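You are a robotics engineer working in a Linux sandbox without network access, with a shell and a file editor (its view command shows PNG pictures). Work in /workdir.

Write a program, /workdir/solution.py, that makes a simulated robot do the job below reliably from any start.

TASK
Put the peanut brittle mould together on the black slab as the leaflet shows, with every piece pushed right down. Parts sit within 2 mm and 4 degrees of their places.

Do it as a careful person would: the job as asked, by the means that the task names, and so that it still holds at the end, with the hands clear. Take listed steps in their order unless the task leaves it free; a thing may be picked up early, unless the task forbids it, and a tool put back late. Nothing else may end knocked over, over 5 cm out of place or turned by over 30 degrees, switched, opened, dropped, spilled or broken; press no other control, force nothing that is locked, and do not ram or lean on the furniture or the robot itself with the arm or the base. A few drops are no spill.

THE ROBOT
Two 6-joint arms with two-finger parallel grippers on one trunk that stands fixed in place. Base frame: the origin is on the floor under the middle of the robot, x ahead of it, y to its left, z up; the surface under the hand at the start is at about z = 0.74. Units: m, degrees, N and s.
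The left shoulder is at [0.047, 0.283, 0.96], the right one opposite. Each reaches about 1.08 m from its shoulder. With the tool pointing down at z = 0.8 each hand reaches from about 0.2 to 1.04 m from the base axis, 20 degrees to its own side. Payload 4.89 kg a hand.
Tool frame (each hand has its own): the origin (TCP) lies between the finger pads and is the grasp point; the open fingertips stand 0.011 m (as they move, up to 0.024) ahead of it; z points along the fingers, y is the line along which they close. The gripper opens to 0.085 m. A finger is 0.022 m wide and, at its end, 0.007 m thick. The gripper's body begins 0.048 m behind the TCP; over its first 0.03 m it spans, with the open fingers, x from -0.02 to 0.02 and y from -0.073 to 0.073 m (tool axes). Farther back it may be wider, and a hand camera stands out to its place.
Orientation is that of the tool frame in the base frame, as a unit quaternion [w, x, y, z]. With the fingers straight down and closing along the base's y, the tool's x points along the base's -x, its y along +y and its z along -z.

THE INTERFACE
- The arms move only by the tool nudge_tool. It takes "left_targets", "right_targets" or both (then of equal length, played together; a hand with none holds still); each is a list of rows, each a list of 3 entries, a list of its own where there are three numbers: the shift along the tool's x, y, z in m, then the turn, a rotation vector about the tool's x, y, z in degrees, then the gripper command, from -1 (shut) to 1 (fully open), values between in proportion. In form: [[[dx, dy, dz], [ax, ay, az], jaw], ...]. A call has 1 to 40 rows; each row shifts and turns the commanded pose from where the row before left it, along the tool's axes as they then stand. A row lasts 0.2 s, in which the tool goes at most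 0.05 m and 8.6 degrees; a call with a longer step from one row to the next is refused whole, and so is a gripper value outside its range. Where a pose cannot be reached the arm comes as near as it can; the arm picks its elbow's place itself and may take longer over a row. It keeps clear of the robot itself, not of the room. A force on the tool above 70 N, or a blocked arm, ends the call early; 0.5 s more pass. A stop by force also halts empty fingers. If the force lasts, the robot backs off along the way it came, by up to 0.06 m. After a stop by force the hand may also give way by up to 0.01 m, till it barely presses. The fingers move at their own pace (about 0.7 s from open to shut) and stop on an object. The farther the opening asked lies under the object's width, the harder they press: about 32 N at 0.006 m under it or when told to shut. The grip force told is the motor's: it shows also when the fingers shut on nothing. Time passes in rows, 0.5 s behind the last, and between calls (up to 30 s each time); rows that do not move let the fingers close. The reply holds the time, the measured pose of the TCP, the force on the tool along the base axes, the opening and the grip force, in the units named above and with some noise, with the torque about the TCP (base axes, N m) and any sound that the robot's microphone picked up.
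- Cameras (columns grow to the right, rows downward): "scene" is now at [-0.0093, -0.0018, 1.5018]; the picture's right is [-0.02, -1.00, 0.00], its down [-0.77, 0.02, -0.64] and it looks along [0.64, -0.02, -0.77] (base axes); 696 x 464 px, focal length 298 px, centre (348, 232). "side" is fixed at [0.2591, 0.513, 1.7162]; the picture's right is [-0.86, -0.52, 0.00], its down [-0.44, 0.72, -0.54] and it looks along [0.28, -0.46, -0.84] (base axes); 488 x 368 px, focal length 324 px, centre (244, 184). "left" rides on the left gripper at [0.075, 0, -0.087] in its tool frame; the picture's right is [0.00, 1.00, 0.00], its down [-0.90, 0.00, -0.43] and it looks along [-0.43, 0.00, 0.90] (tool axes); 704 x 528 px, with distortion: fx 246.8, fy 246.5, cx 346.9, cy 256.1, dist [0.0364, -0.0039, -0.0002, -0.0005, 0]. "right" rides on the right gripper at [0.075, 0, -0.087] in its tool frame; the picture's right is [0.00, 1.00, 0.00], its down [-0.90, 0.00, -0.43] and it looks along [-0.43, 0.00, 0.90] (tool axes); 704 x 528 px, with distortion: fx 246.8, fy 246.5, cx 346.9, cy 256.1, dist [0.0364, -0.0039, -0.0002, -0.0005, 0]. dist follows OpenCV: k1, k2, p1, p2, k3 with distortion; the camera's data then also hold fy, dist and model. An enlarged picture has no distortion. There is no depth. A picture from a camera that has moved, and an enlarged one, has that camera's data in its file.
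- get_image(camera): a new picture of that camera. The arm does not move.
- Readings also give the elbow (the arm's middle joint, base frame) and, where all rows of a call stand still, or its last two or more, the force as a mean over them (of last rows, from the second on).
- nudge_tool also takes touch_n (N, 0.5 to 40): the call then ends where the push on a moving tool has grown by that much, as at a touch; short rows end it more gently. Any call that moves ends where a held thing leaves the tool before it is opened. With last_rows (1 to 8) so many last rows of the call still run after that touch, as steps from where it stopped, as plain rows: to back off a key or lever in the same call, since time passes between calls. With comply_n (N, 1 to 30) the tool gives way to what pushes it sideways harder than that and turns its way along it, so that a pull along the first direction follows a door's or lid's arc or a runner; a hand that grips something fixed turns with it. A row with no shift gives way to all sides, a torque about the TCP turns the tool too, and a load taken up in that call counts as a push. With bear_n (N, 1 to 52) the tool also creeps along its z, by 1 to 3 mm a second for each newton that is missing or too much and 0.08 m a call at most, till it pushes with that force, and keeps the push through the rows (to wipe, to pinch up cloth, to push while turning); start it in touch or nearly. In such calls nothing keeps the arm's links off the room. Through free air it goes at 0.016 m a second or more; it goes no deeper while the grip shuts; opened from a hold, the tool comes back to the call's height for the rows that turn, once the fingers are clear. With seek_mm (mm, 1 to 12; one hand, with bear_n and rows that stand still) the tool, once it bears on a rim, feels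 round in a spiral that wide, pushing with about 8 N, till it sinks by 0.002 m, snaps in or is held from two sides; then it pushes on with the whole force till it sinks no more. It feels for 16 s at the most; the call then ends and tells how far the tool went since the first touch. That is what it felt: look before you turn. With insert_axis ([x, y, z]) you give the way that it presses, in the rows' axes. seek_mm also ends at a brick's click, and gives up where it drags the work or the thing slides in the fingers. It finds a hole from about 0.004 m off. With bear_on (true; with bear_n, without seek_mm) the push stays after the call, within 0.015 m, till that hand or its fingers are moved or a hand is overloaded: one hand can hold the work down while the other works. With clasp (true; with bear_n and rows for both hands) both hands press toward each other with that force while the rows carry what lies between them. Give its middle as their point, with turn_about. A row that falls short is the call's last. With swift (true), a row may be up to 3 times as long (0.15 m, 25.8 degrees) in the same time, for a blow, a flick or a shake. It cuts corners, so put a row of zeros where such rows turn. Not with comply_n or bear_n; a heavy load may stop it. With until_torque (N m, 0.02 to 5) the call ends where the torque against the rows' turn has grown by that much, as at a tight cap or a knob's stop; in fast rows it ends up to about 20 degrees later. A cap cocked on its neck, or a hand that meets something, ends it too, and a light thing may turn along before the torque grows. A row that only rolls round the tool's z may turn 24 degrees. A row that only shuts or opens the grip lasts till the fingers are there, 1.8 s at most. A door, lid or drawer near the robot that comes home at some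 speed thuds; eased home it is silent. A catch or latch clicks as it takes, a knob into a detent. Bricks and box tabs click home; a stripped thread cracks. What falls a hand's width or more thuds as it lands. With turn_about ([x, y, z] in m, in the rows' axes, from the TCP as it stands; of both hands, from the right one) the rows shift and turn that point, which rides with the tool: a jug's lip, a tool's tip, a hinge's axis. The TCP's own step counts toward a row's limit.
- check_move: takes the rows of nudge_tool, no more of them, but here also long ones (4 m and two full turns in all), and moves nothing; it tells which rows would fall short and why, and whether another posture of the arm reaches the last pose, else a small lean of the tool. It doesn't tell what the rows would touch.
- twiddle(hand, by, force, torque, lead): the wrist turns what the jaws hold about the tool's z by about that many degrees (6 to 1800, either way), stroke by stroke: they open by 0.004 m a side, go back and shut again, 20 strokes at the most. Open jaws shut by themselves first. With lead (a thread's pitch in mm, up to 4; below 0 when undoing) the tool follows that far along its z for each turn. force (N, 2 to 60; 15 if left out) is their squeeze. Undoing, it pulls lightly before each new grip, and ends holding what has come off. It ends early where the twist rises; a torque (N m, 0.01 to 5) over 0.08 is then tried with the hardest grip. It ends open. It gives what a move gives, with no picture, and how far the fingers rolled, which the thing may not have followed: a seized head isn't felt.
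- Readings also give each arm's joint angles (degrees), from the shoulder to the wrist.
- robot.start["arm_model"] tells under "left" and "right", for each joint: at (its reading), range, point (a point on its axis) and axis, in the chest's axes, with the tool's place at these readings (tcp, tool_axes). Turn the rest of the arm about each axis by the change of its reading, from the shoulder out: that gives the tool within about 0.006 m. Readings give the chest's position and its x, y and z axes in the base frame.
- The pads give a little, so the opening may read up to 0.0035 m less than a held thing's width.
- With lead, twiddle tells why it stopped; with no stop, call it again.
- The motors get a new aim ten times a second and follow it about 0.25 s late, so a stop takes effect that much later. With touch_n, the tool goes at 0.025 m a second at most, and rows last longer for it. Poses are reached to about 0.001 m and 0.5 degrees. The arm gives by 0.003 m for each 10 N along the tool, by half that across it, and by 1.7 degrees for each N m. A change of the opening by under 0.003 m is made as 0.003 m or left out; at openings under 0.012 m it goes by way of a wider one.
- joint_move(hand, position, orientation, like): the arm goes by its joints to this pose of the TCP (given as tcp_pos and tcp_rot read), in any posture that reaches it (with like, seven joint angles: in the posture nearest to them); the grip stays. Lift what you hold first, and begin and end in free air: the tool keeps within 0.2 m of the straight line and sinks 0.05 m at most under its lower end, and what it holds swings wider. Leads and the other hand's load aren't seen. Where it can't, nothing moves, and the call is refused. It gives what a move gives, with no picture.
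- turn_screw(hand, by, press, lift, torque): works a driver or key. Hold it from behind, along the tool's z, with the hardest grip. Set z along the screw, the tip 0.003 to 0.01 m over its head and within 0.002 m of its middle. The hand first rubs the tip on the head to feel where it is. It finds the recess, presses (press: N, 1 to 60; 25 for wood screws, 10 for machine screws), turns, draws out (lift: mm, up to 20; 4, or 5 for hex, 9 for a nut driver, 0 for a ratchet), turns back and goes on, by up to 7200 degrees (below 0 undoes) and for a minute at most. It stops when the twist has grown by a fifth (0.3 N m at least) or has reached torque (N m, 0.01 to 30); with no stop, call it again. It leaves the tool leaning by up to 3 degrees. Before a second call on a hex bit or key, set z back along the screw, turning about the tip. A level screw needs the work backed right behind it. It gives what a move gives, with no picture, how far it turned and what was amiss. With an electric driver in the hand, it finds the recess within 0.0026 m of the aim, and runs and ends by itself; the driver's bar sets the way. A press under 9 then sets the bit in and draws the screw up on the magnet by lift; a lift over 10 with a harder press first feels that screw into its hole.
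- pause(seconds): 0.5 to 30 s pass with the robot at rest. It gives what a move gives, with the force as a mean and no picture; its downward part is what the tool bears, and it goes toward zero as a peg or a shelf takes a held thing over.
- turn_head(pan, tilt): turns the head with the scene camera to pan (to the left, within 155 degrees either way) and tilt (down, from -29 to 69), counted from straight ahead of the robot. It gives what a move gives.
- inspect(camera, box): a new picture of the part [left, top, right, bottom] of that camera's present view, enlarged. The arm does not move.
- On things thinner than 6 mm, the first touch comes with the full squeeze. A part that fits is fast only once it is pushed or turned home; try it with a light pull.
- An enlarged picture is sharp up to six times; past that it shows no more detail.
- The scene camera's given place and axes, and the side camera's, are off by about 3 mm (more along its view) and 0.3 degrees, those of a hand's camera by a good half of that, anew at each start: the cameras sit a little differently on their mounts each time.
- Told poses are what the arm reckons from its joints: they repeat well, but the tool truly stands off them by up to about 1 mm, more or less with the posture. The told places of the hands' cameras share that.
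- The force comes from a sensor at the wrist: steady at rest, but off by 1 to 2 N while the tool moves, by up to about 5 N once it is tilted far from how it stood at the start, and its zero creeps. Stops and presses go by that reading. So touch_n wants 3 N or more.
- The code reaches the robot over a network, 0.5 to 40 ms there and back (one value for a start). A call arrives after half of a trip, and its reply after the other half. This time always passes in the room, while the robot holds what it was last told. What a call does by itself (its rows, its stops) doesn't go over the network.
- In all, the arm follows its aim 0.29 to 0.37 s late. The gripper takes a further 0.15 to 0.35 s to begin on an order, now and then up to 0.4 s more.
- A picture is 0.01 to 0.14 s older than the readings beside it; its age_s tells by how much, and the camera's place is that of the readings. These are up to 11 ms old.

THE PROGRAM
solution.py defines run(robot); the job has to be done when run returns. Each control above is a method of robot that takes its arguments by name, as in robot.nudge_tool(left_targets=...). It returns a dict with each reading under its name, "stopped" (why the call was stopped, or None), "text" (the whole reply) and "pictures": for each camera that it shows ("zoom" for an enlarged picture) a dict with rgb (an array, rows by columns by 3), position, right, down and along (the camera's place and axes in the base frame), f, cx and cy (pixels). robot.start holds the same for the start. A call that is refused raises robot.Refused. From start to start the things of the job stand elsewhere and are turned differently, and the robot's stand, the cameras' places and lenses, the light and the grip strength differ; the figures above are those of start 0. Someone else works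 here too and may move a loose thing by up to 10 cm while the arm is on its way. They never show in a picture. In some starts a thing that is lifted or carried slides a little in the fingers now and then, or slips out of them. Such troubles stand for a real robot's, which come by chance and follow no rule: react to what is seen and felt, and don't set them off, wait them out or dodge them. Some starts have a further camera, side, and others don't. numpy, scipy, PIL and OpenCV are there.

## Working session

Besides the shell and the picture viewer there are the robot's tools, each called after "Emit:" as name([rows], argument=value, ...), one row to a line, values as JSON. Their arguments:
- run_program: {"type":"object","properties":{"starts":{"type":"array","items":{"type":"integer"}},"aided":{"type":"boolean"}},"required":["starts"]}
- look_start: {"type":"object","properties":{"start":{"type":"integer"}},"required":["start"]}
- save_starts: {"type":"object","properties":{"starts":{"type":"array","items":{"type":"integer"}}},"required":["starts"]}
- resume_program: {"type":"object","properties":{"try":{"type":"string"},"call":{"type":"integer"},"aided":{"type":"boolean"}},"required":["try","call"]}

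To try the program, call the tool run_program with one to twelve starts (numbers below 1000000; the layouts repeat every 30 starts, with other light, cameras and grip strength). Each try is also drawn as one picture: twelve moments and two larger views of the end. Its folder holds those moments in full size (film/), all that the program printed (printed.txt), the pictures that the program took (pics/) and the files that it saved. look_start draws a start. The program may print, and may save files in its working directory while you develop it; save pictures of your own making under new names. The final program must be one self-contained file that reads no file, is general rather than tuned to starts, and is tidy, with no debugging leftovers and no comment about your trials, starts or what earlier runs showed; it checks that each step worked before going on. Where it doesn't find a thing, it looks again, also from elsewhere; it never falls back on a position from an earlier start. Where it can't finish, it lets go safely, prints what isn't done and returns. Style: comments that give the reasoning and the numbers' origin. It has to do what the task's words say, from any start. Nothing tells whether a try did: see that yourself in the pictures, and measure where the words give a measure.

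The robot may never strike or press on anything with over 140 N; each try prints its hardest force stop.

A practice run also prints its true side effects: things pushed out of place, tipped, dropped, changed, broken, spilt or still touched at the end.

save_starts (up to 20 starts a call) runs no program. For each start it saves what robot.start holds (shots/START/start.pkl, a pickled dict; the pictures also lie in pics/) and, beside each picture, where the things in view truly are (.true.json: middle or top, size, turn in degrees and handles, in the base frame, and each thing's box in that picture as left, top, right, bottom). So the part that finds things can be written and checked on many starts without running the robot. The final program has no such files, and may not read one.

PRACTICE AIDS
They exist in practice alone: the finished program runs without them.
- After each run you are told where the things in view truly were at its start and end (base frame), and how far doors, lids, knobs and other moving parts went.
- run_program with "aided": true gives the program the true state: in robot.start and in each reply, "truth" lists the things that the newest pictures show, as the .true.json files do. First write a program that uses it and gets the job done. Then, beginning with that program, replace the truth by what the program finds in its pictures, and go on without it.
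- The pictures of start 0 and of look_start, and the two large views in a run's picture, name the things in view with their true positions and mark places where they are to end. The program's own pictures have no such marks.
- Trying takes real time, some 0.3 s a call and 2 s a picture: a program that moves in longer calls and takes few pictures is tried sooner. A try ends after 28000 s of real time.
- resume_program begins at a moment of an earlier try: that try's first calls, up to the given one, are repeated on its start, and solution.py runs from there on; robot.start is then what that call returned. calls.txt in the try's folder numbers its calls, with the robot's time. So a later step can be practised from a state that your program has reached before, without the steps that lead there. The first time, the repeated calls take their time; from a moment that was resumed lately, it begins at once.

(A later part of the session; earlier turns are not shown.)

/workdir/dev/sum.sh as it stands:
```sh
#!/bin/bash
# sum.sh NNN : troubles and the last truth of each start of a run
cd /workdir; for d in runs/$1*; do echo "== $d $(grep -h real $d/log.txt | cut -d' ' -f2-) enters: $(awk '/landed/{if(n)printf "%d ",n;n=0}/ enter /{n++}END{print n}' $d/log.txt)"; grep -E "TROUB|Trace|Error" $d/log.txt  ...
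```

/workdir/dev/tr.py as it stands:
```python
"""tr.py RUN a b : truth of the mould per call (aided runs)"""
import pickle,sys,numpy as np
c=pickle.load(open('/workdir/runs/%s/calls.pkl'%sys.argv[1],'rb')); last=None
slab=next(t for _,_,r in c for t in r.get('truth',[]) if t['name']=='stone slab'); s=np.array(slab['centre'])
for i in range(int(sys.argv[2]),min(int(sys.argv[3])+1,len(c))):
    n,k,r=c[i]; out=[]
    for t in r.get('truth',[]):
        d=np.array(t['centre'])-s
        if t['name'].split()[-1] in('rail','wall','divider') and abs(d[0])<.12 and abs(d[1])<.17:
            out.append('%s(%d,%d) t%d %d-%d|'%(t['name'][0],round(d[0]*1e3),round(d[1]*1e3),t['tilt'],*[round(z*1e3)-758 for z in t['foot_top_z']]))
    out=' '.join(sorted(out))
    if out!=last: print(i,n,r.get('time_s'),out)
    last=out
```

Emit:
run_program(starts=[7,8,9,10,12,13,14,15,16,17,18,19], aided=true)

```text
start 7: the program ran to its end; ended at 920 s after 494 calls; force stops 0; side effects: mould end a is still touched; picture: runs/041_start7/film.png
truly, at the start (base frame, m): stone slab middle [0.639, 0.133, 0.759], turned -87.0 degrees; grooved rail middle [0.665, 0.49, 0.764], turned 0.0 degrees; grooved rail middle [0.665, 0.438, 0.764], turned 180.0 degrees; long divider middle [0.665, 0.39, 0.764], turned 0.0 degrees; long divider middle [0.665, 0.346, 0.764], turned 0.0 degrees; end wall middle [0.531, -0.297, 0.754], turned 89.0 degrees; end wall middle [0.629, -0.362, 0.76], turned 70.0 degrees; short divider middle [0.628, -0.061, 0.764], turned 1.0 degrees; short divider middle [0.629, -0.1, 0.764], turned 1.0 degrees; short divider middle [0.63, -0.139, 0.764], turned 1.0 degrees; short divider middle [0.631, -0.178, 0.764], turned 1.0 degrees;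 short divider middle [0.632, -0.217, 0.764], turned 1.0 degrees; rail board middle [0.665, 0.42, 0.75], turned -90.0 degrees; divider board middle [0.631, -0.181, 0.75], turned -89.0 degrees; leaflet middle [0.92, 0.13, 0.873], turned -90.0 degrees
truly, at the end (base frame, m): stone slab middle [0.639, 0.133, 0.759], turned -87.0 degrees; grooved rail middle [0.566, 0.13, 0.772], turned 93.0 degrees; grooved rail middle [0.713, 0.136, 0.772], turned -87.0 degrees; long divider middle [0.665, 0.39, 0.764], turned 0.0 degrees; long divider middle [0.665, 0.346, 0.764], turned 0.0 degrees; end wall middle [0.451, 0.084, 0.754], turned -165.0 degrees; end wall middle [0.635, 0.241, 0.772], turned 3.0 degrees; short divider middle [0.628, -0.061, 0.764], turned 1.0 degrees; short divider middle [0.629, -0.1, 0.764], turned 1.0 degrees; short divider middle [0.63, -0.139, 0.764], turned 1.0 degrees; short divider middle [0.631, -0.178, 0.764], turned 1.0 degrees; short divider middle [0.632, -0.217, 0.764], turned 1.0 degrees; rail board middle [0.665, 0.42, 0.75], turned -90.0 degrees; divider board middle [0.631, -0.181, 0.75], turned -89.0 degrees; leaflet middle [0.92, 0.13, 0.873], turned -90.0 degrees
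The left hand could not withdraw: the left arm cannot reach [0.538 0.206 0.902]
The right hand could not withdraw: the table does not feel free where it looked so
Not done, since the left arm cannot reach [0.536 0.212 0.909].  Not in the mould: end wall, long divider, long divider, short divider, short divider, short divider, short divider, short divider

start 8: the program ran to its end; ended at 1041 s after 463 calls; force stops 1, the hardest at 70 N; side effects: none; picture: runs/041_start8/film.png
truly, at the start (base frame, m): stone slab middle [0.597, 0.091, 0.759], turned -90.0 degrees; grooved rail middle [0.709, 0.464, 0.764], turned -173.0 degrees; grooved rail middle [0.652, 0.402, 0.764], turned 180.0 degrees; long divider middle [0.651, 0.354, 0.764], turned 0.0 degrees; long divider middle [0.651, 0.31, 0.764], turned 0.0 degrees; end wall middle [0.616, -0.44, 0.754], turned -158.0 degrees; end wall middle [0.653, -0.355, 0.764], turned 0.0 degrees; short divider middle [0.652, -0.116, 0.764], turned 0.0 degrees; short divider middle [0.652, -0.155, 0.764], turned 0.0 degrees; short divider middle [0.653, -0.194, 0.764], turned 0.0 degrees; short divider middle [0.653, -0.233, 0.764], turned 0.0 degrees; short divider middle [0.653, -0.272, 0.764], turned 0.0 degrees; rail board middle [0.651, 0.384, 0.75], turned -90.0 degrees; divider board middle [0.653, -0.236, 0.75], turned -90.0 degrees; leaflet middle [0.92, 0.097, 0.873], turned -91.0 degrees
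truly, at the end (base frame, m): stone slab middle [0.598, 0.092, 0.759], turned -90.0 degrees; grooved rail middle [0.525, 0.092, 0.772], turned 90.0 degrees; grooved rail middle [0.671, 0.092, 0.772], turned -90.0 degrees; long divider middle [0.577, 0.092, 0.772], turned 90.0 degrees; long divider middle [0.619, 0.092, 0.772], turned 90.0 degrees; end wall middle [0.598, -0.016, 0.772], turned -180.0 degrees; end wall middle [0.597, 0.2, 0.772], turned 0.0 degrees; short divider middle [0.598, 0.162, 0.772], turned 0.0 degrees; short divider middle [0.647, -0.134, 0.757], turned 0.0 degrees; short divider middle [0.598, 0.127, 0.772], turned 0.0 degrees; short divider middle [0.598, 0.092, 0.772], turned 0.0 degrees; short divider middle [0.598, 0.057, 0.772], turned 0.0 degrees; napkin middle [0.407, -0.629, 0.755], its own corners [[0.432, -0.604, 0.74], [0.476, -0.664, 0.759], [0.419, -0.76, 0.741], [0.295, -0.539, 0.741]], 38% lying open; rail board middle [0.652, 0.384, 0.75], turned -91.0 degrees; divider board middle [0.653, -0.235, 0.75], turned -90.0 degrees
Not done, since no short divider can be got hold of.  Not in the mould: short divider

start 9: the program ran to its end; ended at 1075 s after 491 calls; force stops 0; side effects: none; picture: runs/041_start9/film.png
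truly, at the start (base frame, m): stone slab middle [0.602, 0.082, 0.759], turned -96.0 degrees; grooved rail middle [0.638, 0.532, 0.754], turned -5.0 degrees; grooved rail middle [0.595, 0.403, 0.764], turned 176.0 degrees; long divider middle [0.592, 0.355, 0.764], turned -4.0 degrees; long divider middle [0.589, 0.311, 0.764], turned -4.0 degrees; end wall middle [0.58, -0.46, 0.754], turned -167.0 degrees; end wall middle [0.6, -0.363, 0.764], turned 7.0 degrees; short divider middle [0.572, -0.126, 0.764], turned 7.0 degrees; short divider middle [0.576, -0.165, 0.764], turned 7.0 degrees; short divider middle [0.581, -0.203, 0.764], turned 7.0 degrees; short divider middle [0.585, -0.242, 0.764], turned 7.0 degrees; short divider middle [0.59, -0.281, 0.764], turned 7.0 degrees; divider board middle [0.586, -0.245, 0.75], turned -83.0 degrees; rail board middle [0.594, 0.385, 0.75], turned -94.0 degrees; leaflet middle [0.87, 0.069, 0.873], turned -91.0 degrees
truly, at the end (base frame, m): stone slab middle [0.603, 0.083, 0.759], turned -96.0 degrees; grooved rail middle [0.531, 0.091, 0.772], turned 84.0 degrees; grooved rail middle [0.676, 0.075, 0.772], turned -96.0 degrees; long divider middle [0.583, 0.085, 0.772], turned 84.0 degrees; long divider middle [0.624, 0.08, 0.772], turned 84.0 degrees; end wall middle [0.591, -0.024, 0.772], turned 173.0 degrees; end wall middle [0.615, 0.19, 0.772], turned -6.0 degrees; short divider middle [0.611, 0.153, 0.772], turned -7.0 degrees; short divider middle [0.608, 0.118, 0.772], turned -6.0 degrees; short divider middle [0.604, 0.083, 0.772], turned -6.0 degrees; short divider middle [0.6, 0.048, 0.772], turned -6.0 degrees; short divider middle [0.596, 0.013, 0.772], turned -6.0 degrees; rail board middle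 [0.594, 0.387, 0.75], turned -94.0 degrees; napkin middle [0.356, -0.629, 0.755], its own corners [[0.382, -0.604, 0.74], [0.426, -0.664, 0.759], [0.368, -0.76, 0.741], [0.245, -0.539, 0.741]], 38% lying open; divider board middle [0.585, -0.239, 0.75], turned -82.0 degrees

start 10: the program ran to its end; ended at 1814 s after 778 calls; force stops 0; side effects: none; picture: runs/041_start10/film.png
truly, at the start (base frame, m): stone slab middle [0.597, 0.093, 0.759], turned -87.0 degrees; grooved rail middle [0.659, 0.51, 0.762], turned -15.0 degrees; grooved rail middle [0.596, 0.404, 0.764], turned -174.0 degrees; long divider middle [0.602, 0.357, 0.764], turned 6.0 degrees; long divider middle [0.607, 0.313, 0.764], turned 6.0 degrees; end wall middle [0.63, -0.447, 0.754], turned 159.0 degrees; end wall middle [0.573, -0.346, 0.764], turned 0.0 degrees; short divider middle [0.573, -0.107, 0.764], turned 0.0 degrees; short divider middle [0.573, -0.146, 0.764], turned 0.0 degrees; short divider middle [0.573, -0.185, 0.764], turned 0.0 degrees; short divider middle [0.573, -0.224, 0.764], turned 0.0 degrees; short divider middle [0.573, -0.263, 0.764], turned 0.0 degrees; rail board middle [0.598, 0.386, 0.75], turned -84.0 degrees; divider board middle [0.573, -0.227, 0.75], turned -90.0 degrees; leaflet middle [0.87, 0.08, 0.873], turned -90.0 degrees
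truly, at the end (base frame, m): stone slab middle [0.598, 0.093, 0.759], turned -88.0 degrees; grooved rail middle [0.526, 0.09, 0.772], turned 92.0 degrees; grooved rail middle [0.672, 0.096, 0.772], turned -88.0 degrees; long divider middle [0.578, 0.092, 0.772], turned -87.0 degrees; long divider middle [0.62, 0.094, 0.772], turned -88.0 degrees; end wall middle [0.603, -0.015, 0.772], turned -178.0 degrees; end wall middle [0.594, 0.201, 0.772], turned 2.0 degrees; short divider middle [0.596, 0.163, 0.772], turned 2.0 degrees; short divider middle [0.597, 0.128, 0.772], turned 2.0 degrees; short divider middle [0.612, 0.159, 0.803], turned 3.0 degrees; short divider middle [0.599, 0.093, 0.772], turned 2.0 degrees; short divider middle [0.422, 0.087, 0.754], turned 0.0 degrees; rail board middle [0.598, 0.388, 0.75], turned -84.0 degrees; napkin middle [0.356, -0.629, 0.755], its own corners [[0.382, -0.604, 0.74], [0.426, -0.664, 0.759], [0.368, -0.76, 0.741], [0.245, -0.539, 0.741]], 38% lying open
Not done, since no rail can be seen.  Not in the mould: rail, rail, end wall, end wall, long divider, long divider, short divider, short divider, short divider, short divider

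start 12: the program ran to its end; ended at 887 s after 398 calls; force stops 1, the hardest at 86 N; side effects: none; picture: runs/041_start12/film.png
truly, at the start (base frame, m): stone slab middle [0.639, 0.132, 0.759], turned -85.0 degrees; grooved rail middle [0.651, 0.584, 0.76], turned 45.0 degrees; grooved rail middle [0.649, 0.438, 0.764], turned 175.0 degrees; long divider middle [0.645, 0.39, 0.764], turned -5.0 degrees; long divider middle [0.642, 0.346, 0.764], turned -5.0 degrees; end wall middle [0.529, -0.266, 0.754], turned 90.0 degrees; end wall middle [0.62, -0.382, 0.76], turned -77.0 degrees; short divider middle [0.625, -0.075, 0.764], turned 0.0 degrees; short divider middle [0.625, -0.114, 0.764], turned 0.0 degrees; short divider middle [0.625, -0.153, 0.764], turned 0.0 degrees; short divider middle [0.625, -0.192, 0.764], turned 0.0 degrees; short divider middle [0.625, -0.231, 0.764], turned 0.0 degrees; rail board middle [0.648, 0.42, 0.75], turned -95.0 degrees; divider board middle [0.625, -0.195, 0.75], turned -90.0 degrees; leaflet middle [0.92, 0.13, 0.873], turned -90.0 degrees
truly, at the end (base frame, m): stone slab middle [0.603, -0.024, 0.759], turned 128.0 degrees; grooved rail middle [0.552, -0.064, 0.772], turned 131.0 degrees; grooved rail middle [0.669, 0.027, 0.772], turned -48.0 degrees; long divider middle [0.533, -0.16, 0.774], turned -174.0 degrees; long divider middle [0.433, 0.17, 0.741], turned -88.0 degrees; end wall middle [0.632, -0.152, 0.821], turned 82.0 degrees; end wall middle [0.539, 0.062, 0.772], turned -143.0 degrees; short divider middle [0.528, -0.221, 0.764], turned 3.0 degrees; short divider middle [0.53, -0.26, 0.764], turned 3.0 degrees; short divider middle [0.531, -0.299, 0.764],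 turned 3.0 degrees; short divider middle [0.533, -0.338, 0.764], turned 3.0 degrees; short divider middle [0.535, -0.377, 0.764], turned 3.0 degrees; divider board middle [0.533, -0.341, 0.75], turned -87.0 degrees; napkin middle [0.407, -0.579, 0.755], its own corners [[0.432, -0.554, 0.74], [0.476, -0.614, 0.759], [0.419, -0.71, 0.741], [0.295, -0.489, 0.741]], 38% lying open; rail board middle [0.647, 0.419, 0.75], turned -95.0 degrees
Not done, since the long divider or its seat does not show as it should.  Not in the mould: long divider, long divider, short divider, short divider, short divider, short divider, short divider

start 13: the program ran to its end; ended at 1198 s after 534 calls; force stops 0; side effects: none; picture: runs/041_start13/film.png
truly, at the start (base frame, m): stone slab middle [0.579, 0.024, 0.759], turned -95.0 degrees; grooved rail middle [0.637, 0.485, 0.754], turned -172.0 degrees; grooved rail middle [0.588, 0.338, 0.764], turned 178.0 degrees; long divider middle [0.586, 0.29, 0.764], turned -2.0 degrees; long divider middle [0.584, 0.246, 0.764], turned -2.0 degrees; end wall middle [0.515, -0.48, 0.754], turned -151.0 degrees; end wall middle [0.679, -0.449, 0.754], turned -128.0 degrees; short divider middle [0.594, -0.172, 0.764], turned 0.0 degrees; short divider middle [0.594, -0.211, 0.764], turned 0.0 degrees; short divider middle [0.594, -0.25, 0.764], turned 0.0 degrees; short divider middle [0.594, -0.289, 0.764], turned 0.0 degrees; short divider middle [0.594, -0.328, 0.764], turned 0.0 degrees; divider board middle [0.594, -0.292, 0.75], turned -90.0 degrees; leaflet middle [0.858, 0.062, 0.873], turned -90.0 degrees; rail board middle [0.587, 0.32, 0.75], turned -92.0 degrees; napkin middle [0.356, -0.679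, 0.755], its own corners [[0.382, -0.654, 0.74], [0.426, -0.714, 0.759], [0.368, -0.81, 0.741], [0.245, -0.589, 0.741]], 38% lying open
truly, at the end (base frame, m): stone slab middle [0.581, 0.024, 0.759], turned -95.0 degrees; grooved rail middle [0.508, 0.031, 0.772], turned 85.0 degrees; grooved rail middle [0.654, 0.018, 0.772], turned -95.0 degrees; long divider middle [0.56, 0.026, 0.772], turned 85.0 degrees; long divider middle [0.602, 0.022, 0.772], turned 85.0 degrees; end wall middle [0.572, -0.083, 0.772], turned 175.0 degrees; end wall middle [0.59, 0.132, 0.772], turned 175.0 degrees; short divider middle [0.587, 0.094, 0.772], turned -5.0 degrees; short divider middle [0.585, 0.059, 0.772], turned -5.0 degrees; short divider middle [0.582, 0.024, 0.772], turned -5.0 degrees; short divider middle [0.579, -0.011, 0.772], turned -5.0 degrees; short divider middle [0.575, -0.046, 0.772], turned -5.0 degrees; rail board middle [0.587, 0.32, 0.75], turned -92.0 degrees; napkin middle [0.356, -0.679, 0.755], its own corners [[0.382, -0.654, 0.74], [0.426, -0.714, 0.759], [0.368, -0.81, 0.741], [0.245, -0.589, 0.741]], 38% lying open; divider board middle [0.594, -0.295, 0.75], turned -90.0 degrees

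start 14: the program ran to its end; ended at 142 s after 68 calls; force stops 0; side effects: mould rail a is still touched; picture: runs/041_start14/film.png
truly, at the start (base frame, m): stone slab middle [0.645, 0.082, 0.759], turned -98.0 degrees; grooved rail middle [0.712, 0.518, 0.751], turned -179.0 degrees; grooved rail middle [0.69, 0.405, 0.764], turned -173.0 degrees; long divider middle [0.696, 0.357, 0.764], turned 7.0 degrees; long divider middle [0.701, 0.313, 0.764], turned 7.0 degrees; end wall middle [0.777, -0.331, 0.754], turned -83.0 degrees; end wall middle [0.633, -0.42, 0.745], turned 17.0 degrees; short divider middle [0.675, -0.125, 0.764], turned 0.0 degrees; short divider middle [0.675, -0.164, 0.764], turned 0.0 degrees; short divider middle [0.675, -0.203, 0.764], turned 0.0 degrees; short divider middle [0.675, -0.242, 0.764], turned 0.0 degrees; short divider middle [0.675, -0.281, 0.764], turned 0.0 degrees; divider board middle [0.675, -0.245, 0.75], turned -90.0 degrees; rail board middle [0.692, 0.387, 0.75], turned -83.0 degrees; napkin middle [0.457, -0.629, 0.755], its own corners [[0.482, -0.604, 0.74], [0.526, -0.664, 0.759], [0.469, -0.76, 0.741], [0.345, -0.539, 0.741]], 38% lying open
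truly, at the end (base frame, m): stone slab middle [0.645, 0.082, 0.759], turned -98.0 degrees; grooved rail middle [0.709, 0.572, 0.751], turned 180.0 degrees; grooved rail middle [0.717, 0.071, 0.772], turned -98.0 degrees; long divider middle [0.696, 0.357, 0.764], turned 7.0 degrees; long divider middle [0.701, 0.313, 0.764], turned 7.0 degrees; end wall middle [0.777, -0.331, 0.754], turned -83.0 degrees; end wall middle [0.633, -0.42, 0.745], turned 17.0 degrees; short divider middle [0.675, -0.125, 0.764], turned 0.0 degrees; short divider middle [0.675, -0.164, 0.764], turned 0.0 degrees; short divider middle [0.675, -0.203, 0.764], turned 0.0 degrees; short divider middle [0.675, -0.242, 0.764], turned 0.0 degrees; short divider middle [0.675, -0.281, 0.764], turned 0.0 degrees; rail board middle [0.692, 0.387, 0.75], turned -83.0 degrees; napkin middle [0.457, -0.629, 0.755], its own corners [[0.482, -0.604, 0.74], [0.526, -0.664, 0.759], [0.469, -0.76, 0.741], [0.345, -0.539, 0.741]], 38% lying open; divider board middle [0.675, -0.245, 0.75], turned -90.0 degrees
The left hand could not withdraw: the left arm cannot reach [0.663 0.572 0.834]
Not done, since the left arm cannot reach [0.663 0.572 0.834].  Not in the mould: rail, end wall, end wall, long divider, long divider, short divider, short divider, short divider, short divider, short divider

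start 15: the program ran to its end; ended at 1189 s after 534 calls; force stops 0; side effects: none; picture: runs/041_start15/film.png
truly, at the start (base frame, m): stone slab middle [0.573, -0.019, 0.759], turned -92.0 degrees; grooved rail middle [0.658, 0.385, 0.762], turned 11.0 degrees; grooved rail middle [0.602, 0.297, 0.764], turned 170.0 degrees; long divider middle [0.594, 0.249, 0.764], turned -10.0 degrees; long divider middle [0.587, 0.206, 0.764], turned -10.0 degrees; end wall middle [0.577, -0.41, 0.764], turned 0.0 degrees; end wall middle [0.561, -0.512, 0.76], turned 65.0 degrees; short divider middle [0.577, -0.213, 0.764], turned 0.0 degrees; short divider middle [0.577, -0.252, 0.764], turned 0.0 degrees; short divider middle [0.577, -0.291, 0.764], turned 0.0 degrees; short divider middle [0.577, -0.33, 0.764], turned 0.0 degrees; short divider middle [0.577, -0.369, 0.764], turned 0.0 degrees; divider board middle [0.577, -0.333, 0.75], turned -90.0 degrees; rail board middle [0.599, 0.279, 0.75], turned -100.0 degrees; leaflet middle [0.87, -0.02, 0.873], turned -90.0 degrees
truly, at the end (base frame, m): stone slab middle [0.574, -0.018, 0.759], turned -92.0 degrees; grooved rail middle [0.502, -0.016, 0.772], turned 88.0 degrees; grooved rail middle [0.647, -0.021, 0.772], turned -92.0 degrees; long divider middle [0.554, -0.018, 0.772], turned 88.0 degrees; long divider middle [0.596, -0.019, 0.772], turned 88.0 degrees; end wall middle [0.571, -0.126, 0.772], turned -2.0 degrees; end wall middle [0.578, 0.09, 0.772], turned -2.0 degrees; short divider middle [0.573, -0.088, 0.772], turned -2.0 degrees; short divider middle [0.577, 0.052, 0.772], turned -2.0 degrees; short divider middle [0.576, 0.017, 0.772], turned -2.0 degrees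; short divider middle [0.575, -0.018, 0.772], turned -2.0 degrees; short divider middle [0.574, -0.053, 0.772], turned -2.0 degrees; rail board middle [0.6, 0.28, 0.75], turned -100.0 degrees; napkin middle [0.357, -0.729, 0.755], its own corners [[0.382, -0.704, 0.74], [0.426, -0.764, 0.759], [0.369, -0.86, 0.741], [0.245, -0.639, 0.741]], 38% lying open; divider board middle [0.577, -0.33, 0.75], turned -91.0 degrees

start 16: the program ran to its end; ended at 1142 s after 523 calls; force stops 0; side effects: none; picture: runs/041_start16/film.png
truly, at the start (base frame, m): stone slab middle [0.65, 0.134, 0.759], turned -88.0 degrees; grooved rail middle [0.698, 0.555, 0.754], turned -3.0 degrees; grooved rail middle [0.665, 0.438, 0.764], turned -180.0 degrees; long divider middle [0.665, 0.39, 0.764], turned 0.0 degrees; long divider middle [0.665, 0.346, 0.764], turned 0.0 degrees; end wall middle [0.621, -0.33, 0.764], turned 1.0 degrees; end wall middle [0.581, -0.39, 0.754], turned 170.0 degrees; short divider middle [0.637, -0.07, 0.764], turned 6.0 degrees; short divider middle [0.641, -0.109, 0.764], turned 6.0 degrees; short divider middle [0.646, -0.148, 0.764], turned 6.0 degrees; short divider middle [0.65, -0.186, 0.764], turned 6.0 degrees; short divider middle [0.654, -0.225, 0.764], turned 6.0 degrees; divider board middle [0.65, -0.189, 0.75], turned -84.0 degrees; rail board middle [0.665, 0.42, 0.75], turned -90.0 degrees
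truly, at the end (base frame, m): stone slab middle [0.652, 0.139, 0.759], turned -87.0 degrees; grooved rail middle [0.579, 0.136, 0.772], turned 93.0 degrees; grooved rail middle [0.725, 0.143, 0.772], turned -87.0 degrees; long divider middle [0.631, 0.139, 0.772], turned -87.0 degrees; long divider middle [0.673, 0.141, 0.772], turned -87.0 degrees; end wall middle [0.658, 0.032, 0.772], turned -177.0 degrees; end wall middle [0.646, 0.247, 0.772], turned -177.0 degrees; short divider middle [0.648, 0.209, 0.776], turned 3.0 degrees; short divider middle [0.65, 0.174, 0.775], turned 3.0 degrees; short divider middle [0.652, 0.139, 0.772], turned 3.0 degrees; short divider middle [0.654, 0.105, 0.772], turned 3.0 degrees; short divider middle [0.656, 0.07, 0.772], turned 3.0 degrees; napkin middle [0.407, -0.579, 0.755], its own corners [[0.432, -0.554, 0.74], [0.476, -0.614, 0.759], [0.419, -0.71, 0.741], [0.295, -0.489, 0.741]], 38% lying open; rail board middle [0.665, 0.42, 0.75], turned -90.0 degrees; divider board middle [0.65, -0.184, 0.75], turned -84.0 degrees

start 17: the program ran to its end; ended at 1236 s after 545 calls; force stops 1, the hardest at 70 N; side effects: none; picture: runs/041_start17/film.png
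truly, at the start (base frame, m): stone slab middle [0.551, 0.137, 0.759], turned -93.0 degrees; grooved rail middle [0.547, 0.58, 0.761], turned -143.0 degrees; grooved rail middle [0.595, 0.448, 0.764], turned 177.0 degrees; long divider middle [0.593, 0.401, 0.764], turned -3.0 degrees; long divider middle [0.591, 0.357, 0.764], turned -3.0 degrees; end wall middle [0.585, -0.385, 0.754], turned 176.0 degrees; end wall middle [0.462, -0.315, 0.745], turned -98.0 degrees; short divider middle [0.57, -0.066, 0.764], turned 1.0 degrees; short divider middle [0.571, -0.105, 0.764], turned 1.0 degrees; short divider middle [0.572, -0.144, 0.764], turned 1.0 degrees; short divider middle [0.573, -0.183, 0.764], turned 1.0 degrees; short divider middle [0.574, -0.222, 0.764], turned 1.0 degrees; divider board middle [0.573, -0.186, 0.75], turned -89.0 degrees; rail board middle [0.594, 0.43, 0.75], turned -93.0 degrees; leaflet middle [0.869, 0.091, 0.873], turned -89.0 degrees
truly, at the end (base frame, m): stone slab middle [0.553, 0.137, 0.759], turned -93.0 degrees; grooved rail middle [0.48, 0.141, 0.772], turned 87.0 degrees; grooved rail middle [0.626, 0.134, 0.772], turned -93.0 degrees; long divider middle [0.532, 0.138, 0.772], turned 87.0 degrees; long divider middle [0.574, 0.137, 0.772], turned 87.0 degrees; end wall middle [0.558, 0.245, 0.772], turned 178.0 degrees; end wall middle [0.548, 0.03, 0.772], turned 177.0 degrees; short divider middle [0.557, 0.208, 0.772], turned -3.0 degrees; short divider middle [0.555, 0.173, 0.772], turned -3.0 degrees; short divider middle [0.553, 0.138, 0.772], turned -3.0 degrees; short divider middle [0.552, 0.103, 0.772], turned -2.0 degrees; short divider middle [0.55, 0.068, 0.772], turned -3.0 degrees; rail board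 middle [0.594, 0.43, 0.75], turned -93.0 degrees; napkin middle [0.356, -0.579, 0.755], its own corners [[0.382, -0.554, 0.74], [0.426, -0.614, 0.759], [0.368, -0.71, 0.741], [0.245, -0.489, 0.741]], 38% lying open; divider board middle [0.573, -0.186, 0.75], turned -88.0 degrees

start 18: the program ran to its end; ended at 1316 s after 593 calls; force stops 0; side effects: none; picture: runs/041_start18/film.png
truly, at the start (base frame, m): stone slab middle [0.625, 0.125, 0.759], turned -83.0 degrees; grooved rail middle [0.597, 0.579, 0.761], turned 151.0 degrees; grooved rail middle [0.644, 0.46, 0.764], turned -169.0 degrees; long divider middle [0.653, 0.413, 0.764], turned 11.0 degrees; long divider middle [0.661, 0.369, 0.764], turned 11.0 degrees; end wall middle [0.625, -0.272, 0.764], turned 0.0 degrees; end wall middle [0.609, -0.389, 0.76], turned -85.0 degrees; short divider middle [0.625, -0.075, 0.764], turned 0.0 degrees; short divider middle [0.625, -0.114, 0.764], turned 0.0 degrees; short divider middle [0.625, -0.153, 0.764], turned 0.0 degrees; short divider middle [0.625, -0.192, 0.764], turned 0.0 degrees; short divider middle [0.625, -0.231, 0.764], turned 0.0 degrees; rail board middle [0.647, 0.442, 0.75], turned -79.0 degrees; leaflet middle [0.92, 0.13, 0.873], turned -90.0 degrees; divider board middle [0.625, -0.195, 0.75], turned -90.0 degrees
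truly, at the end (base frame, m): stone slab middle [0.627, 0.126, 0.759], turned -83.0 degrees; grooved rail middle [0.555, 0.118, 0.772], turned 97.0 degrees; grooved rail middle [0.7, 0.135, 0.772], turned -83.0 degrees; long divider middle [0.606, 0.124, 0.772], turned -83.0 degrees; long divider middle [0.648, 0.129, 0.772], turned -83.0 degrees; end wall middle [0.614, 0.233, 0.772], turned 7.0 degrees; end wall middle [0.64, 0.019, 0.772], turned 7.0 degrees; short divider middle [0.619, 0.196, 0.773], turned 7.0 degrees; short divider middle [0.623, 0.161, 0.773], turned 7.0 degrees; short divider middle [0.628, 0.126, 0.772], turned 7.0 degrees; short divider middle [0.632, 0.092, 0.772], turned 7.0 degrees; short divider middle [0.636, 0.057, 0.772], turned 7.0 degrees; napkin middle [0.406, -0.579, 0.755], its own corners [[0.432, -0.554, 0.74], [0.476, -0.614, 0.759], [0.418, -0.71, 0.741], [0.295, -0.489, 0.741]], 38% lying open; rail board middle [0.647, 0.442, 0.75], turned -79.0 degrees; divider board middle [0.625, -0.197, 0.75], turned -90.0 degrees

start 19: the program ran to its end; ended at 1136 s after 516 calls; force stops 0; side effects: none; picture: runs/041_start19/film.png
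truly, at the start (base frame, m): stone slab middle [0.647, 0.041, 0.759], turned -97.0 degrees; grooved rail middle [0.694, 0.455, 0.761], turned -24.0 degrees; grooved rail middle [0.682, 0.348, 0.764], turned -180.0 degrees; long divider middle [0.683, 0.3, 0.764], turned 0.0 degrees; long divider middle [0.683, 0.256, 0.764], turned 0.0 degrees; end wall middle [0.671, -0.367, 0.764], turned 0.0 degrees; end wall middle [0.721, -0.451, 0.754], turned -174.0 degrees; short divider middle [0.671, -0.17, 0.764], turned 0.0 degrees; short divider middle [0.671, -0.209, 0.764], turned 0.0 degrees; short divider middle [0.671, -0.248, 0.764], turned 0.0 degrees; short divider middle [0.671, -0.287, 0.764], turned 0.0 degrees; short divider middle [0.671, -0.326, 0.764], turned 0.0 degrees; divider board middle [0.671, -0.29, 0.75], turned -90.0 degrees; rail board middle [0.682, 0.33, 0.75], turned -90.0 degrees; napkin middle [0.456, -0.679, 0.755], its own corners [[0.482, -0.654, 0.74], [0.526, -0.714, 0.759], [0.468, -0.81, 0.741], [0.345, -0.589, 0.741]], 38% lying open
truly, at the end (base frame, m): stone slab middle [0.648, 0.041, 0.759], turned -97.0 degrees; grooved rail middle [0.576, 0.05, 0.772], turned 83.0 degrees; grooved rail middle [0.721, 0.032, 0.772], turned -97.0 degrees; long divider middle [0.628, 0.044, 0.772], turned 82.0 degrees; long divider middle [0.669, 0.039, 0.772], turned 82.0 degrees; end wall middle [0.662, 0.149, 0.772], turned -7.0 degrees; end wall middle [0.634, -0.066, 0.772], turned 173.0 degrees; short divider middle [0.658, 0.111, 0.772], turned -7.0 degrees; short divider middle [0.653, 0.076, 0.772], turned -7.0 degrees; short divider middle [0.649, 0.042, 0.772], turned -7.0 degrees; short divider middle [0.644, 0.007, 0.772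], turned -7.0 degrees; short divider middle [0.64, -0.028, 0.772], turned -7.0 degrees; napkin middle [0.456, -0.679, 0.755], its own corners [[0.482, -0.654, 0.74], [0.526, -0.714, 0.759], [0.468, -0.81, 0.741], [0.345, -0.589, 0.741]], 38% lying open; rail board middle [0.682, 0.329, 0.75], turned -89.0 degrees; divider board middle [0.671, -0.285, 0.75], turned -90.0 degrees
```

```bash
cd /workdir; dev/sum.sh 041
```

```text
== runs/041_start10 real 3953 cpu 90 sim 1814.0 enters: 1 1 2 2 1 1 1 1 1
[340] TROUBLE a short divider slipped out of the fingers
[386] TROUBLE a short divider slipped out of the fingers
[405] TROUBLE the short divider or its seat does not show as it should
[414] TROUBLE the slab is not to be seen
[423] TROUBLE the slab is not to be seen
[730] TROUBLE no rail can be seen
[777] TROUBLE no rail can be seen
TRUE [0.597, 0.093] r0(-1 1 0 t0) r1(-0 1 0 t2) e2(0 1 0 t1) e3(-1 0 0 t1) l4(-1 1 0 t0) l5(-1 1 0 t0) s6(-1 1 0 t1) s6(6 13 31 t66) s7(-1 1 0 t1) s8(-1 1 0 t1)
== runs/041_start12 real 1341 cpu 50 sim 887.1 enters: 1 1 1 1 1
[27] TROUBLE the rail is not where it was
[153] TROUBLE the end wall does not go in
[243] TROUBLE a long divider slipped out of the fingers
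[308] TROUBLE the long divider is not right down
[327] TROUBLE the left arm did not get there: None
[332] TROUBLE the right arm did not get there: stopped in row 5 (left hand): the force on the tool passed its limit at 86 N (the r
[369] TROUBLE the long divider or its seat does not show as it should
[371] TROUBLE a long divider slipped out of the fingers
[391] TROUBLE the long divider or its seat does not show as it should
TRUE [0.639, 0.132] r0(-0 1 0 t0) r1(0 1 0 t0) e2(0 1 2 t1) e3(-1 1 0 t1) l4(-1 3 7 t5)
== runs/041_start13 real 2583 cpu 33 sim 1197.6 enters: 1 1 1 1 1 1 2 1 1 4 1
TRUE [0.581, 0.024] r0(-0 0 0 t0) r1(-1 -0 0 t0) e2(0 -0 0 t0) e3(-1 -0 0 t2) l4(0 0 0 t1) l5(-0 -0 0 t1) s6(-0 0 0 t0) s7(-0 1 0 t0) s8(-0 1 0 t1) s9(0 1 0 t0) s10(0 -0 0 t0)
== runs/041_start14 real 207 cpu 27 sim 142.4 enters: 1
[52] TROUBLE the rail is not where it was
[68] TROUBLE the left arm cannot reach [0.663 0.572 0.834]
[68] TROUBLE the left arm cannot reach [0.663 0.572 0.834]
[68] TROUBLE the left arm cannot reach [0.663 0.572 0.834]
[68] TROUBLE the left arm cannot reach [0.663 0.572 0.834]
[68] TROUBLE the left arm cannot reach [0.663 0.572 0.834]
[68] TROUBLE the left arm cannot reach [0.663 0.572 0.834]
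TRUE [0.645, 0.082] r0(1 -0 0 t0)
== runs/041_start15 real 2156 cpu 42 sim 1189.4 enters: 1 1 2 1 1 1 1 1 2 1 1
[82] TROUBLE a end wall slipped out of the fingers
[306] TROUBLE the fingers did not get the short divider
TRUE [0.574, -0.018] r0(0 0 0 t0) r1(0 1 0 t0) e2(0 0 0 t0) e3(-0 1 0 t1) l4(0 1 0 t0) l5(1 1 0 t1) s6(-0 1 0 t0) s7(-0 1 0 t0) s8(-0 1 0 t1) s9(-0 1 0 t0) s10(-0 1 0 t0)
== runs/041_start16 real 2125 cpu 38 sim 1142.5 enters: 1 1 1 1 1 1 1 1 1 1 1
[81] TROUBLE a end wall slipped out of the fingers
TRUE [0.652, 0.139] r0(0 0 0 t0) r1(-1 -0 0 t0) e2(0 -0 0 t1) e3(-1 0 0 t0) l4(-1 0 0 t1) l5(-1 0 0 t0) s6(-0 -0 4 t3) s7(-0 -0 3 t2) s8(0 -0 0 t1) s9(-1 0 0 t1) s10(-1 0 0 t0)
== runs/041_start17 real 2622 cpu 32 sim 1236.0 enters: 1 1 1 1 1 1 1 1 1 1 1
TRUE [0.553, 0.137] r0(-0 0 0 t0) r1(-1 -0 0 t0) e2(0 0 0 t0) e3(-1 -0 0 t2) l4(-1 -0 0 t0) l5(-0 -0 0 t0) s6(-1 1 0 t0) s7(-1 0 0 t0) s8(-1 -0 0 t1) s9(-1 0 0 t1) s10(-1 -0 0 t1)
== runs/041_start18 real 2807 cpu 36 sim 1316.1 enters: 1 1 1 1 1 1 1 1 1 1 1
TRUE [0.627, 0.126] r0(-0 1 0 t0) r1(-1 1 0 t0) e2(1 -0 0 t0) e3(-1 0 0 t0) l4(-0 0 0 t1) l5(-1 -0 0 t0) s6(-0 0 1 t0) s7(-0 0 1 t0) s8(0 1 0 t0) s9(-1 1 0 t1) s10(-0 1 0 t0)
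== runs/041_start19 real 2146 cpu 33 sim 1136.4 enters: 1 1 1 1 1 1 1 1 1 1 1
TRUE [0.648, 0.041] r0(-0 1 0 t0) r1(0 0 0 t0) e2(-0 0 0 t1) e3(-1 -0 0 t0) l4(-1 0 0 t1) l5(-0 1 0 t0) s6(-1 1 0 t0) s7(-0 1 0 t0) s8(-1 1 0 t0) s9(-1 0 0 t0) s10(-1 1 0 t0)
== runs/041_start7 real 1037 cpu 101 sim 919.6 enters: 1 1 1
[221] TROUBLE no end wall can be seen
[265] TROUBLE no end wall can be seen
[309] TROUBLE no end wall can be seen
[353] TROUBLE no end wall can be seen
[397] TROUBLE no end wall can be seen
[441] TROUBLE no end wall can be seen
[488] TROUBLE the left arm cannot reach [0.536 0.212 0.909]
TRUE [0.639, 0.133] r0(0 1 0 t0) r1(-0 -0 0 t1) e2(0 1 0 t0)
== runs/041_start8 real 1527 cpu 72 sim 1040.9 enters: 1 1 1 1 1 1 1 1 1 2
[304] TROUBLE a short divider slipped out of the fingers
[379] TROUBLE a short divider slipped out of the fingers
[418] TROUBLE no short divider can be got hold of
[427] TROUBLE no short divider can be got hold of
[434] TROUBLE no short divider can be got hold of
[441] TROUBLE no short divider can be got hold of
[448] TROUBLE no short divider can be got hold of
[455] TROUBLE no short divider can be got hold of
[462] TROUBLE no short divider can be got hold of
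TRUE [0.598, 0.092] r0(-0 -0 0 t1) r1(0 -0 0 t0) e2(1 -1 0 t0) e3(-1 0 0 t2) l4(-0 -0 0 t0) l5(0 -0 0 t1) s6(0 -0 0 t0) s7(0 -0 0 t0) s8(-0 -0 0 t1) s9(-0 0 0 t1)
== runs/041_start9 real 1935 cpu 33 sim 1075.1 enters: 1 1 1 1 1 1 1 1 1 1 1
TRUE [0.603, 0.083] r0(-0 0 0 t0) r1(0 1 0 t0) e2(1 -0 0 t0) e3(-1 0 0 t0) l4(1 0 0 t0) l5(0 1 0 t1) s6(-0 -0 0 t0) s7(-0 1 0 t0) s8(-0 1 0 t1) s9(0 1 0 t1) s10(0 1 0 t1)
```

```bash
cd /workdir
echo == 16; awk -F'[][]' '$2>=440' runs/041_start16/log.txt | grep -vE "measure|shut|choose" | cut -c1-210
```

```text
== 16
[440]    pressed 7 0.6 0.2
[444]    hold 1 right [447] sank 17.8 [  4.2  -3.7 -44.8] 2
[450]    pressed 2 0.3 0.3
[454]    pressed 6 0.4 -0.1
[458]    pressed 7 0.0 -0.2
[462]    hold 0 left [465] sank 0.3 [  2.8  -1.  -44.2] 2
[468]    pressed 3 1.0 -0.3
[472]    pressed 3 -0.3 -0.3
[477]    pressed 8 -0.3 -0.2
[482]    pressed 9 -0.1 -0.3
[486]    pressed 10 -0.3 -0.3
[490]    hold 1 left [493] sank 0.6 [  3.2  -0.4 -44.8] 2
[496]    pressed 3 -0.2 -0.3
[501]    pressed 8 -0.2 -0.5
[505]    pressed 9 -0.1 -0.2
[509]    pressed 10 -0.3 -0.4
[514] mould [0.86 0.84] r(0.9 0.0|0.68) r(0.7 0.0|0.83) e(0.1 0.0|0.67) e(0.4 0.0|0.76) l(0.7 0.0|0.64) l(0.8 0.0|0.76) s(2.2 0.0|0.73) s(0.7 0.0|0.79) s(0.1 0.0|0.74) s(0.4 0.0|0.77) s(0.6 0.0|0.82)
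[514]    TRUE [0.652, 0.139] r0(0 0 0 t0) r1(-1 -0 0 t0) e2(0 -0 0 t1) e3(-1 0 0 t0) l4(-1 0 0 t1) l5(-1 0 0 t0) s6(-0 -0 4 t3) s7(-0 -0 3 t2) s8(0 -0 0 t1) s9(-1 0 0 t1) s10(-1 0 0 t0)
[516] slab slab          [652.7 140.8 749. ] yaw  -86.90 pitch  0.00 roll  -0.00 [0.79 0.8 ]
[522] mould [0.82 0.83] r(0.5 0.0|0.70) r(0.8 0.0|0.77) e(0.1 -0.0|0.67) e(0.6 -0.0|0.79) l(0.6 0.0|0.63) l(0.9 0.0|0.70) s(1.9 0.0|0.66) s(0.9 0.0|0.71) s(0.3 0.0|0.70) s(0.2 -0.0|0.70) s(1.1 -0.0|0.80)
[522]    TRUE [0.652, 0.139] r0(0 0 0 t0) r1(-1 -0 0 t0) e2(0 -0 0 t1) e3(-1 0 0 t0) l4(-1 0 0 t1) l5(-1 0 0 t0) s6(-0 -0 4 t3) s7(-0 -0 3 t2) s8(0 -0 0 t1) s9(-1 0 0 t1) s10(-1 0 0 t0)
[523] real 2125 cpu 38 sim 1142.5
```

```bash
cd /workdir; python3 dev/tr.py 041_start16 455 523 | sed -E 's/\([-0-9]+,/(/g' | cut -c1-220
```

```text
455 nudge_tool 997.6 e(107) t1 0-28| e(-108) t0 0-28| g(4) t3 0-29| g(-5) t0 0-28| l(1) t1 0-28| l(-2) t1 0-28| s(69) t0 0-28| s(34) t0 0-29| s(0) t0 0-29| s(-35) t0 0-28| s(-70) t0 0-28|
457 nudge_tool 1003.0 e(107) t1 0-28| e(-108) t0 0-28| g(4) t3 0-29| g(-5) t0 0-28| l(1) t0 0-28| l(-2) t1 0-28| s(69) t0 0-28| s(34) t0 0-28| s(0) t0 0-29| s(-35) t0 0-28| s(-70) t0 0-28|
458 nudge_tool 1005.6 e(107) t1 0-28| e(-108) t0 0-29| g(4) t3 0-29| g(-5) t0 0-28| l(1) t0 0-28| l(-2) t1 0-28| s(69) t0 0-28| s(34) t0 0-28| s(0) t0 0-29| s(-35) t0 0-28| s(-70) t0 0-28|
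459 nudge_tool 1006.4 e(107) t1 0-28| e(-108) t0 0-28| g(4) t3 0-29| g(-5) t0 0-28| l(1) t0 0-28| l(-2) t1 0-28| s(69) t0 0-28| s(34) t0 0-28| s(0) t0 0-29| s(-35) t0 0-28| s(-70) t0 0-28|
461 nudge_tool 1012.5 e(107) t1 0-28| e(-108) t0 0-28| g(4) t3 0-29| g(-5) t0 0-28| l(1) t0 0-28| l(-2) t1 0-28| s(69) t0 0-28| s(34) t0 0-28| s(0) t0 0-29| s(-35) t0 0-28| s(-70) t0 0-28|
462 nudge_tool 1016.4 e(107) t1 0-28| e(-108) t0 0-29| g(4) t3 0-29| g(-5) t0 0-28| l(1) t0 0-28| l(-2) t1 0-28| s(69) t0 0-28| s(34) t0 0-28| s(0) t0 0-29| s(-35) t0 0-28| s(-70) t0 0-28|
463 nudge_tool 1018.2 e(107) t1 0-28| e(-108) t0 0-29| g(4) t3 0-29| g(-5) t0 0-28| l(1) t0 0-28| l(-2) t1 0-28| s(69) t0 0-28| s(34) t0 0-28| s(0) t0 0-29| s(-35) t0 0-28| s(-70) t0 0-28|
464 nudge_tool 1020.0 e(107) t1 0-28| e(-108) t0 0-29| g(4) t3 0-29| g(-5) t0 0-28| l(1) t0 0-28| l(-2) t1 0-28| s(69) t0 0-28| s(34) t0 0-28| s(0) t0 0-29| s(-35) t0 0-28| s(-70) t0 0-28|
466 nudge_tool 1026.1 e(114) t1 0-28| e(-101) t1 0-30| g(3) t2 0-29| g(10) t0 0-28| l(6) t0 0-29| l(8) t1 0-28| s(76) t1 0-31| s(41) t1 1-29| s(7) t1 0-28| s(-29) t1 0-28| s(-64) t1 0-28|
467 nudge_tool 1029.8 e(114) t1 0-28| e(-101) t1 0-30| g(2) t2 0-29| g(10) t0 0-28| l(5) t0 0-29| l(7) t1 0-28| s(76) t1 0-31| s(41) t1 0-29| s(6) t1 0-28| s(-29) t1 0-28| s(-64) t1 0-28|
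468 nudge_tool 1032.5 e(114) t1 0-28| e(-101) t0 0-28| g(2) t2 0-29| g(10) t0 0-28| l(5) t0 0-28| l(7) t1 0-28| s(76) t1 0-31| s(41) t1 0-29| s(6) t1 0-28| s(-29) t1 0-28| s(-64) t1 0-28|
469 nudge_tool 1034.1 e(114) t1 0-28| e(-101) t0 0-28| g(2) t2 0-29| g(10) t0 0-28| l(5) t0 0-29| l(7) t1 0-28| s(76) t1 0-31| s(41) t1 1-29| s(6) t1 0-28| s(-29) t1 0-28| s(-64) t0 0-28|
470 nudge_tool 1037.4 e(114) t1 0-28| e(-102) t0 0-28| g(2) t2 0-29| g(10) t0 0-28| l(5) t0 0-28| l(7) t1 0-28| s(76) t1 0-31| s(41) t1 0-29| s(6) t1 0-28| s(-29) t1 0-28| s(-64) t0 0-28|
473 nudge_tool 1042.0 e(114) t1 0-28| e(-102) t0 0-28| g(2) t2 0-29| g(10) t0 0-28| l(5) t0 0-29| l(7) t1 0-28| s(76) t1 0-31| s(41) t1 1-29| s(6) t1 0-28| s(-29) t1 0-28| s(-64) t0 0-28|
475 nudge_tool 1048.3 e(114) t1 0-28| e(-102) t0 0-28| g(2) t2 0-29| g(10) t0 0-28| l(5) t0 0-29| l(7) t1 0-28| s(76) t1 0-31| s(41) t1 1-29| s(6) t1 0-28| s(-29) t0 0-28| s(-64) t0 0-28|
476 nudge_tool 1050.7 e(114) t1 0-28| e(-102) t0 0-28| g(2) t2 0-29| g(10) t0 0-28| l(5) t0 0-29| l(7) t1 0-28| s(76) t1 0-31| s(41) t1 1-29| s(6) t0 0-28| s(-29) t0 0-28| s(-64) t0 0-28|
477 nudge_tool 1051.5 e(114) t1 0-28| e(-102) t0 0-28| g(2) t2 0-29| g(10) t0 0-28| l(5) t0 0-29| l(7) t1 0-28| s(76) t1 0-31| s(41) t1 1-29| s(6) t1 0-28| s(-29) t0 0-28| s(-64) t0 0-28|
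478 nudge_tool 1052.3 e(114) t1 0-28| e(-102) t0 0-28| g(2) t2 0-29| g(10) t0 0-28| l(5) t0 0-29| l(7) t1 0-28| s(76) t1 0-31| s(41) t1 1-29| s(6) t1 0-28| s(-29) t0 0-28| s(-64) t0 0-28|
480 nudge_tool 1057.6 e(113) t1 0-28| e(-102) t0 0-28| g(2) t2 0-29| g(9) t0 0-28| l(5) t0 0-29| l(7) t1 0-28| s(76) t1 0-31| s(40) t1 1-29| s(6) t1 0-28| s(-29) t0 0-28| s(-64) t0 0-28|
481 nudge_tool 1060.0 e(113) t1 0-28| e(-102) t0 0-28| g(2) t2 0-29| g(9) t0 0-28| l(5) t0 0-28| l(7) t1 0-28| s(76) t1 0-31| s(40) t1 1-29| s(6) t1 0-28| s(-29) t0 0-28| s(-64) t0 0-28|
484 nudge_tool 1063.0 e(113) t1 0-28| e(-102) t0 0-28| g(2) t2 0-29| g(9) t0 0-28| l(5) t0 0-29| l(7) t1 0-28| s(76) t1 0-31| s(40) t1 1-29| s(6) t1 0-28| s(-29) t0 0-28| s(-64) t0 0-28|
485 nudge_tool 1067.1 e(113) t1 0-28| e(-102) t0 0-28| g(2) t2 0-29| g(9) t0 0-28| l(5) t0 0-28| l(7) t1 0-28| s(76) t1 0-31| s(40) t1 1-29| s(5) t1 0-28| s(-29) t0 0-28| s(-64) t0 0-28|
486 nudge_tool 1069.7 e(113) t1 0-28| e(-102) t0 0-28| g(2) t2 0-29| g(9) t0 0-28| l(4) t0 0-28| l(6) t1 0-28| s(75) t1 0-31| s(40) t1 1-29| s(5) t1 0-28| s(-29) t0 0-28| s(-64) t1 0-28|
489 nudge_tool 1074.1 e(113) t1 0-28| e(-102) t0 0-28| g(2) t2 0-29| g(9) t0 0-28| l(4) t0 0-28| l(6) t1 0-28| s(75) t1 0-31| s(40) t0 1-29| s(5) t0 0-28| s(-29) t0 0-28| s(-64) t1 0-28|
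491 nudge_tool 1079.1 e(113) t1 0-28| e(-102) t0 0-28| g(1) t0 0-28| g(9) t0 0-28| l(4) t0 0-28| l(6) t1 0-28| s(75) t3 0-34| s(40) t2 0-32| s(5) t1 0-31| s(-29) t1 0-31| s(-64) t1 0-31|
492 nudge_tool 1080.9 e(113) t1 0-28| e(-102) t0 0-28| g(1) t0 0-28| g(9) t0 0-28| l(4) t0 0-28| l(6) t1 0-28| s(75) t3 0-35| s(40) t2 0-33| s(5) t2 0-32| s(-29) t2 0-32| s(-64) t2 0-32|
499 nudge_tool 1097.9 e(113) t1 0-28| e(-102) t0 0-28| g(1) t0 0-28| g(9) t0 0-28| l(4) t0 0-28| l(6) t1 0-28| s(75) t3 0-35| s(40) t2 0-33| s(5) t0 0-28| s(-29) t2 0-32| s(-65) t2 0-32|
500 nudge_tool 1100.3 e(113) t1 0-28| e(-102) t0 0-28| g(1) t0 0-28| g(9) t0 0-28| l(5) t0 0-28| l(7) t1 0-28| s(75) t3 0-35| s(40) t2 0-33| s(6) t1 0-28| s(-29) t2 0-32| s(-64) t2 0-32|
501 nudge_tool 1101.1 e(113) t1 0-28| e(-102) t0 0-28| g(1) t0 0-28| g(9) t0 0-28| l(5) t0 0-28| l(7) t1 0-28| s(75) t3 0-35| s(40) t2 0-33| s(5) t1 0-28| s(-29) t2 0-32| s(-64) t2 0-32|
504 nudge_tool 1107.5 e(113) t1 0-28| e(-102) t0 0-28| g(1) t0 0-28| g(9) t0 0-28| l(5) t0 0-28| l(7) t1 0-28| s(75) t3 0-35| s(40) t2 0-33| s(5) t1 0-28| s(-30) t0 0-28| s(-64) t2 0-32|
505 nudge_tool 1110.2 e(113) t1 0-28| e(-102) t0 0-28| g(2) t0 0-28| g(9) t0 0-28| l(5) t0 0-28| l(7) t1 0-28| s(75) t3 0-35| s(40) t2 0-33| s(5) t1 0-28| s(-29) t1 0-28| s(-64) t2 0-32|
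508 nudge_tool 1116.6 e(113) t1 0-28| e(-102) t0 0-28| g(2) t0 0-28| g(9) t0 0-28| l(5) t0 0-28| l(7) t1 0-28| s(75) t3 0-35| s(40) t2 0-33| s(5) t1 0-28| s(-29) t1 0-28| s(-64) t0 0-28|
509 nudge_tool 1119.3 e(113) t1 0-28| e(-102) t0 0-28| g(2) t0 0-28| g(9) t0 0-28| l(5) t0 0-28| l(7) t1 0-28| s(75) t3 0-35| s(40) t2 0-33| s(5) t1 0-28| s(-29) t1 0-28| s(-64) t1 0-28|
510 nudge_tool 1120.1 e(113) t1 0-28| e(-102) t0 0-28| g(2) t0 0-28| g(9) t0 0-28| l(5) t0 0-28| l(7) t1 0-28| s(75) t3 0-35| s(40) t2 0-33| s(5) t1 0-28| s(-29) t1 0-28| s(-64) t0 0-28|
```

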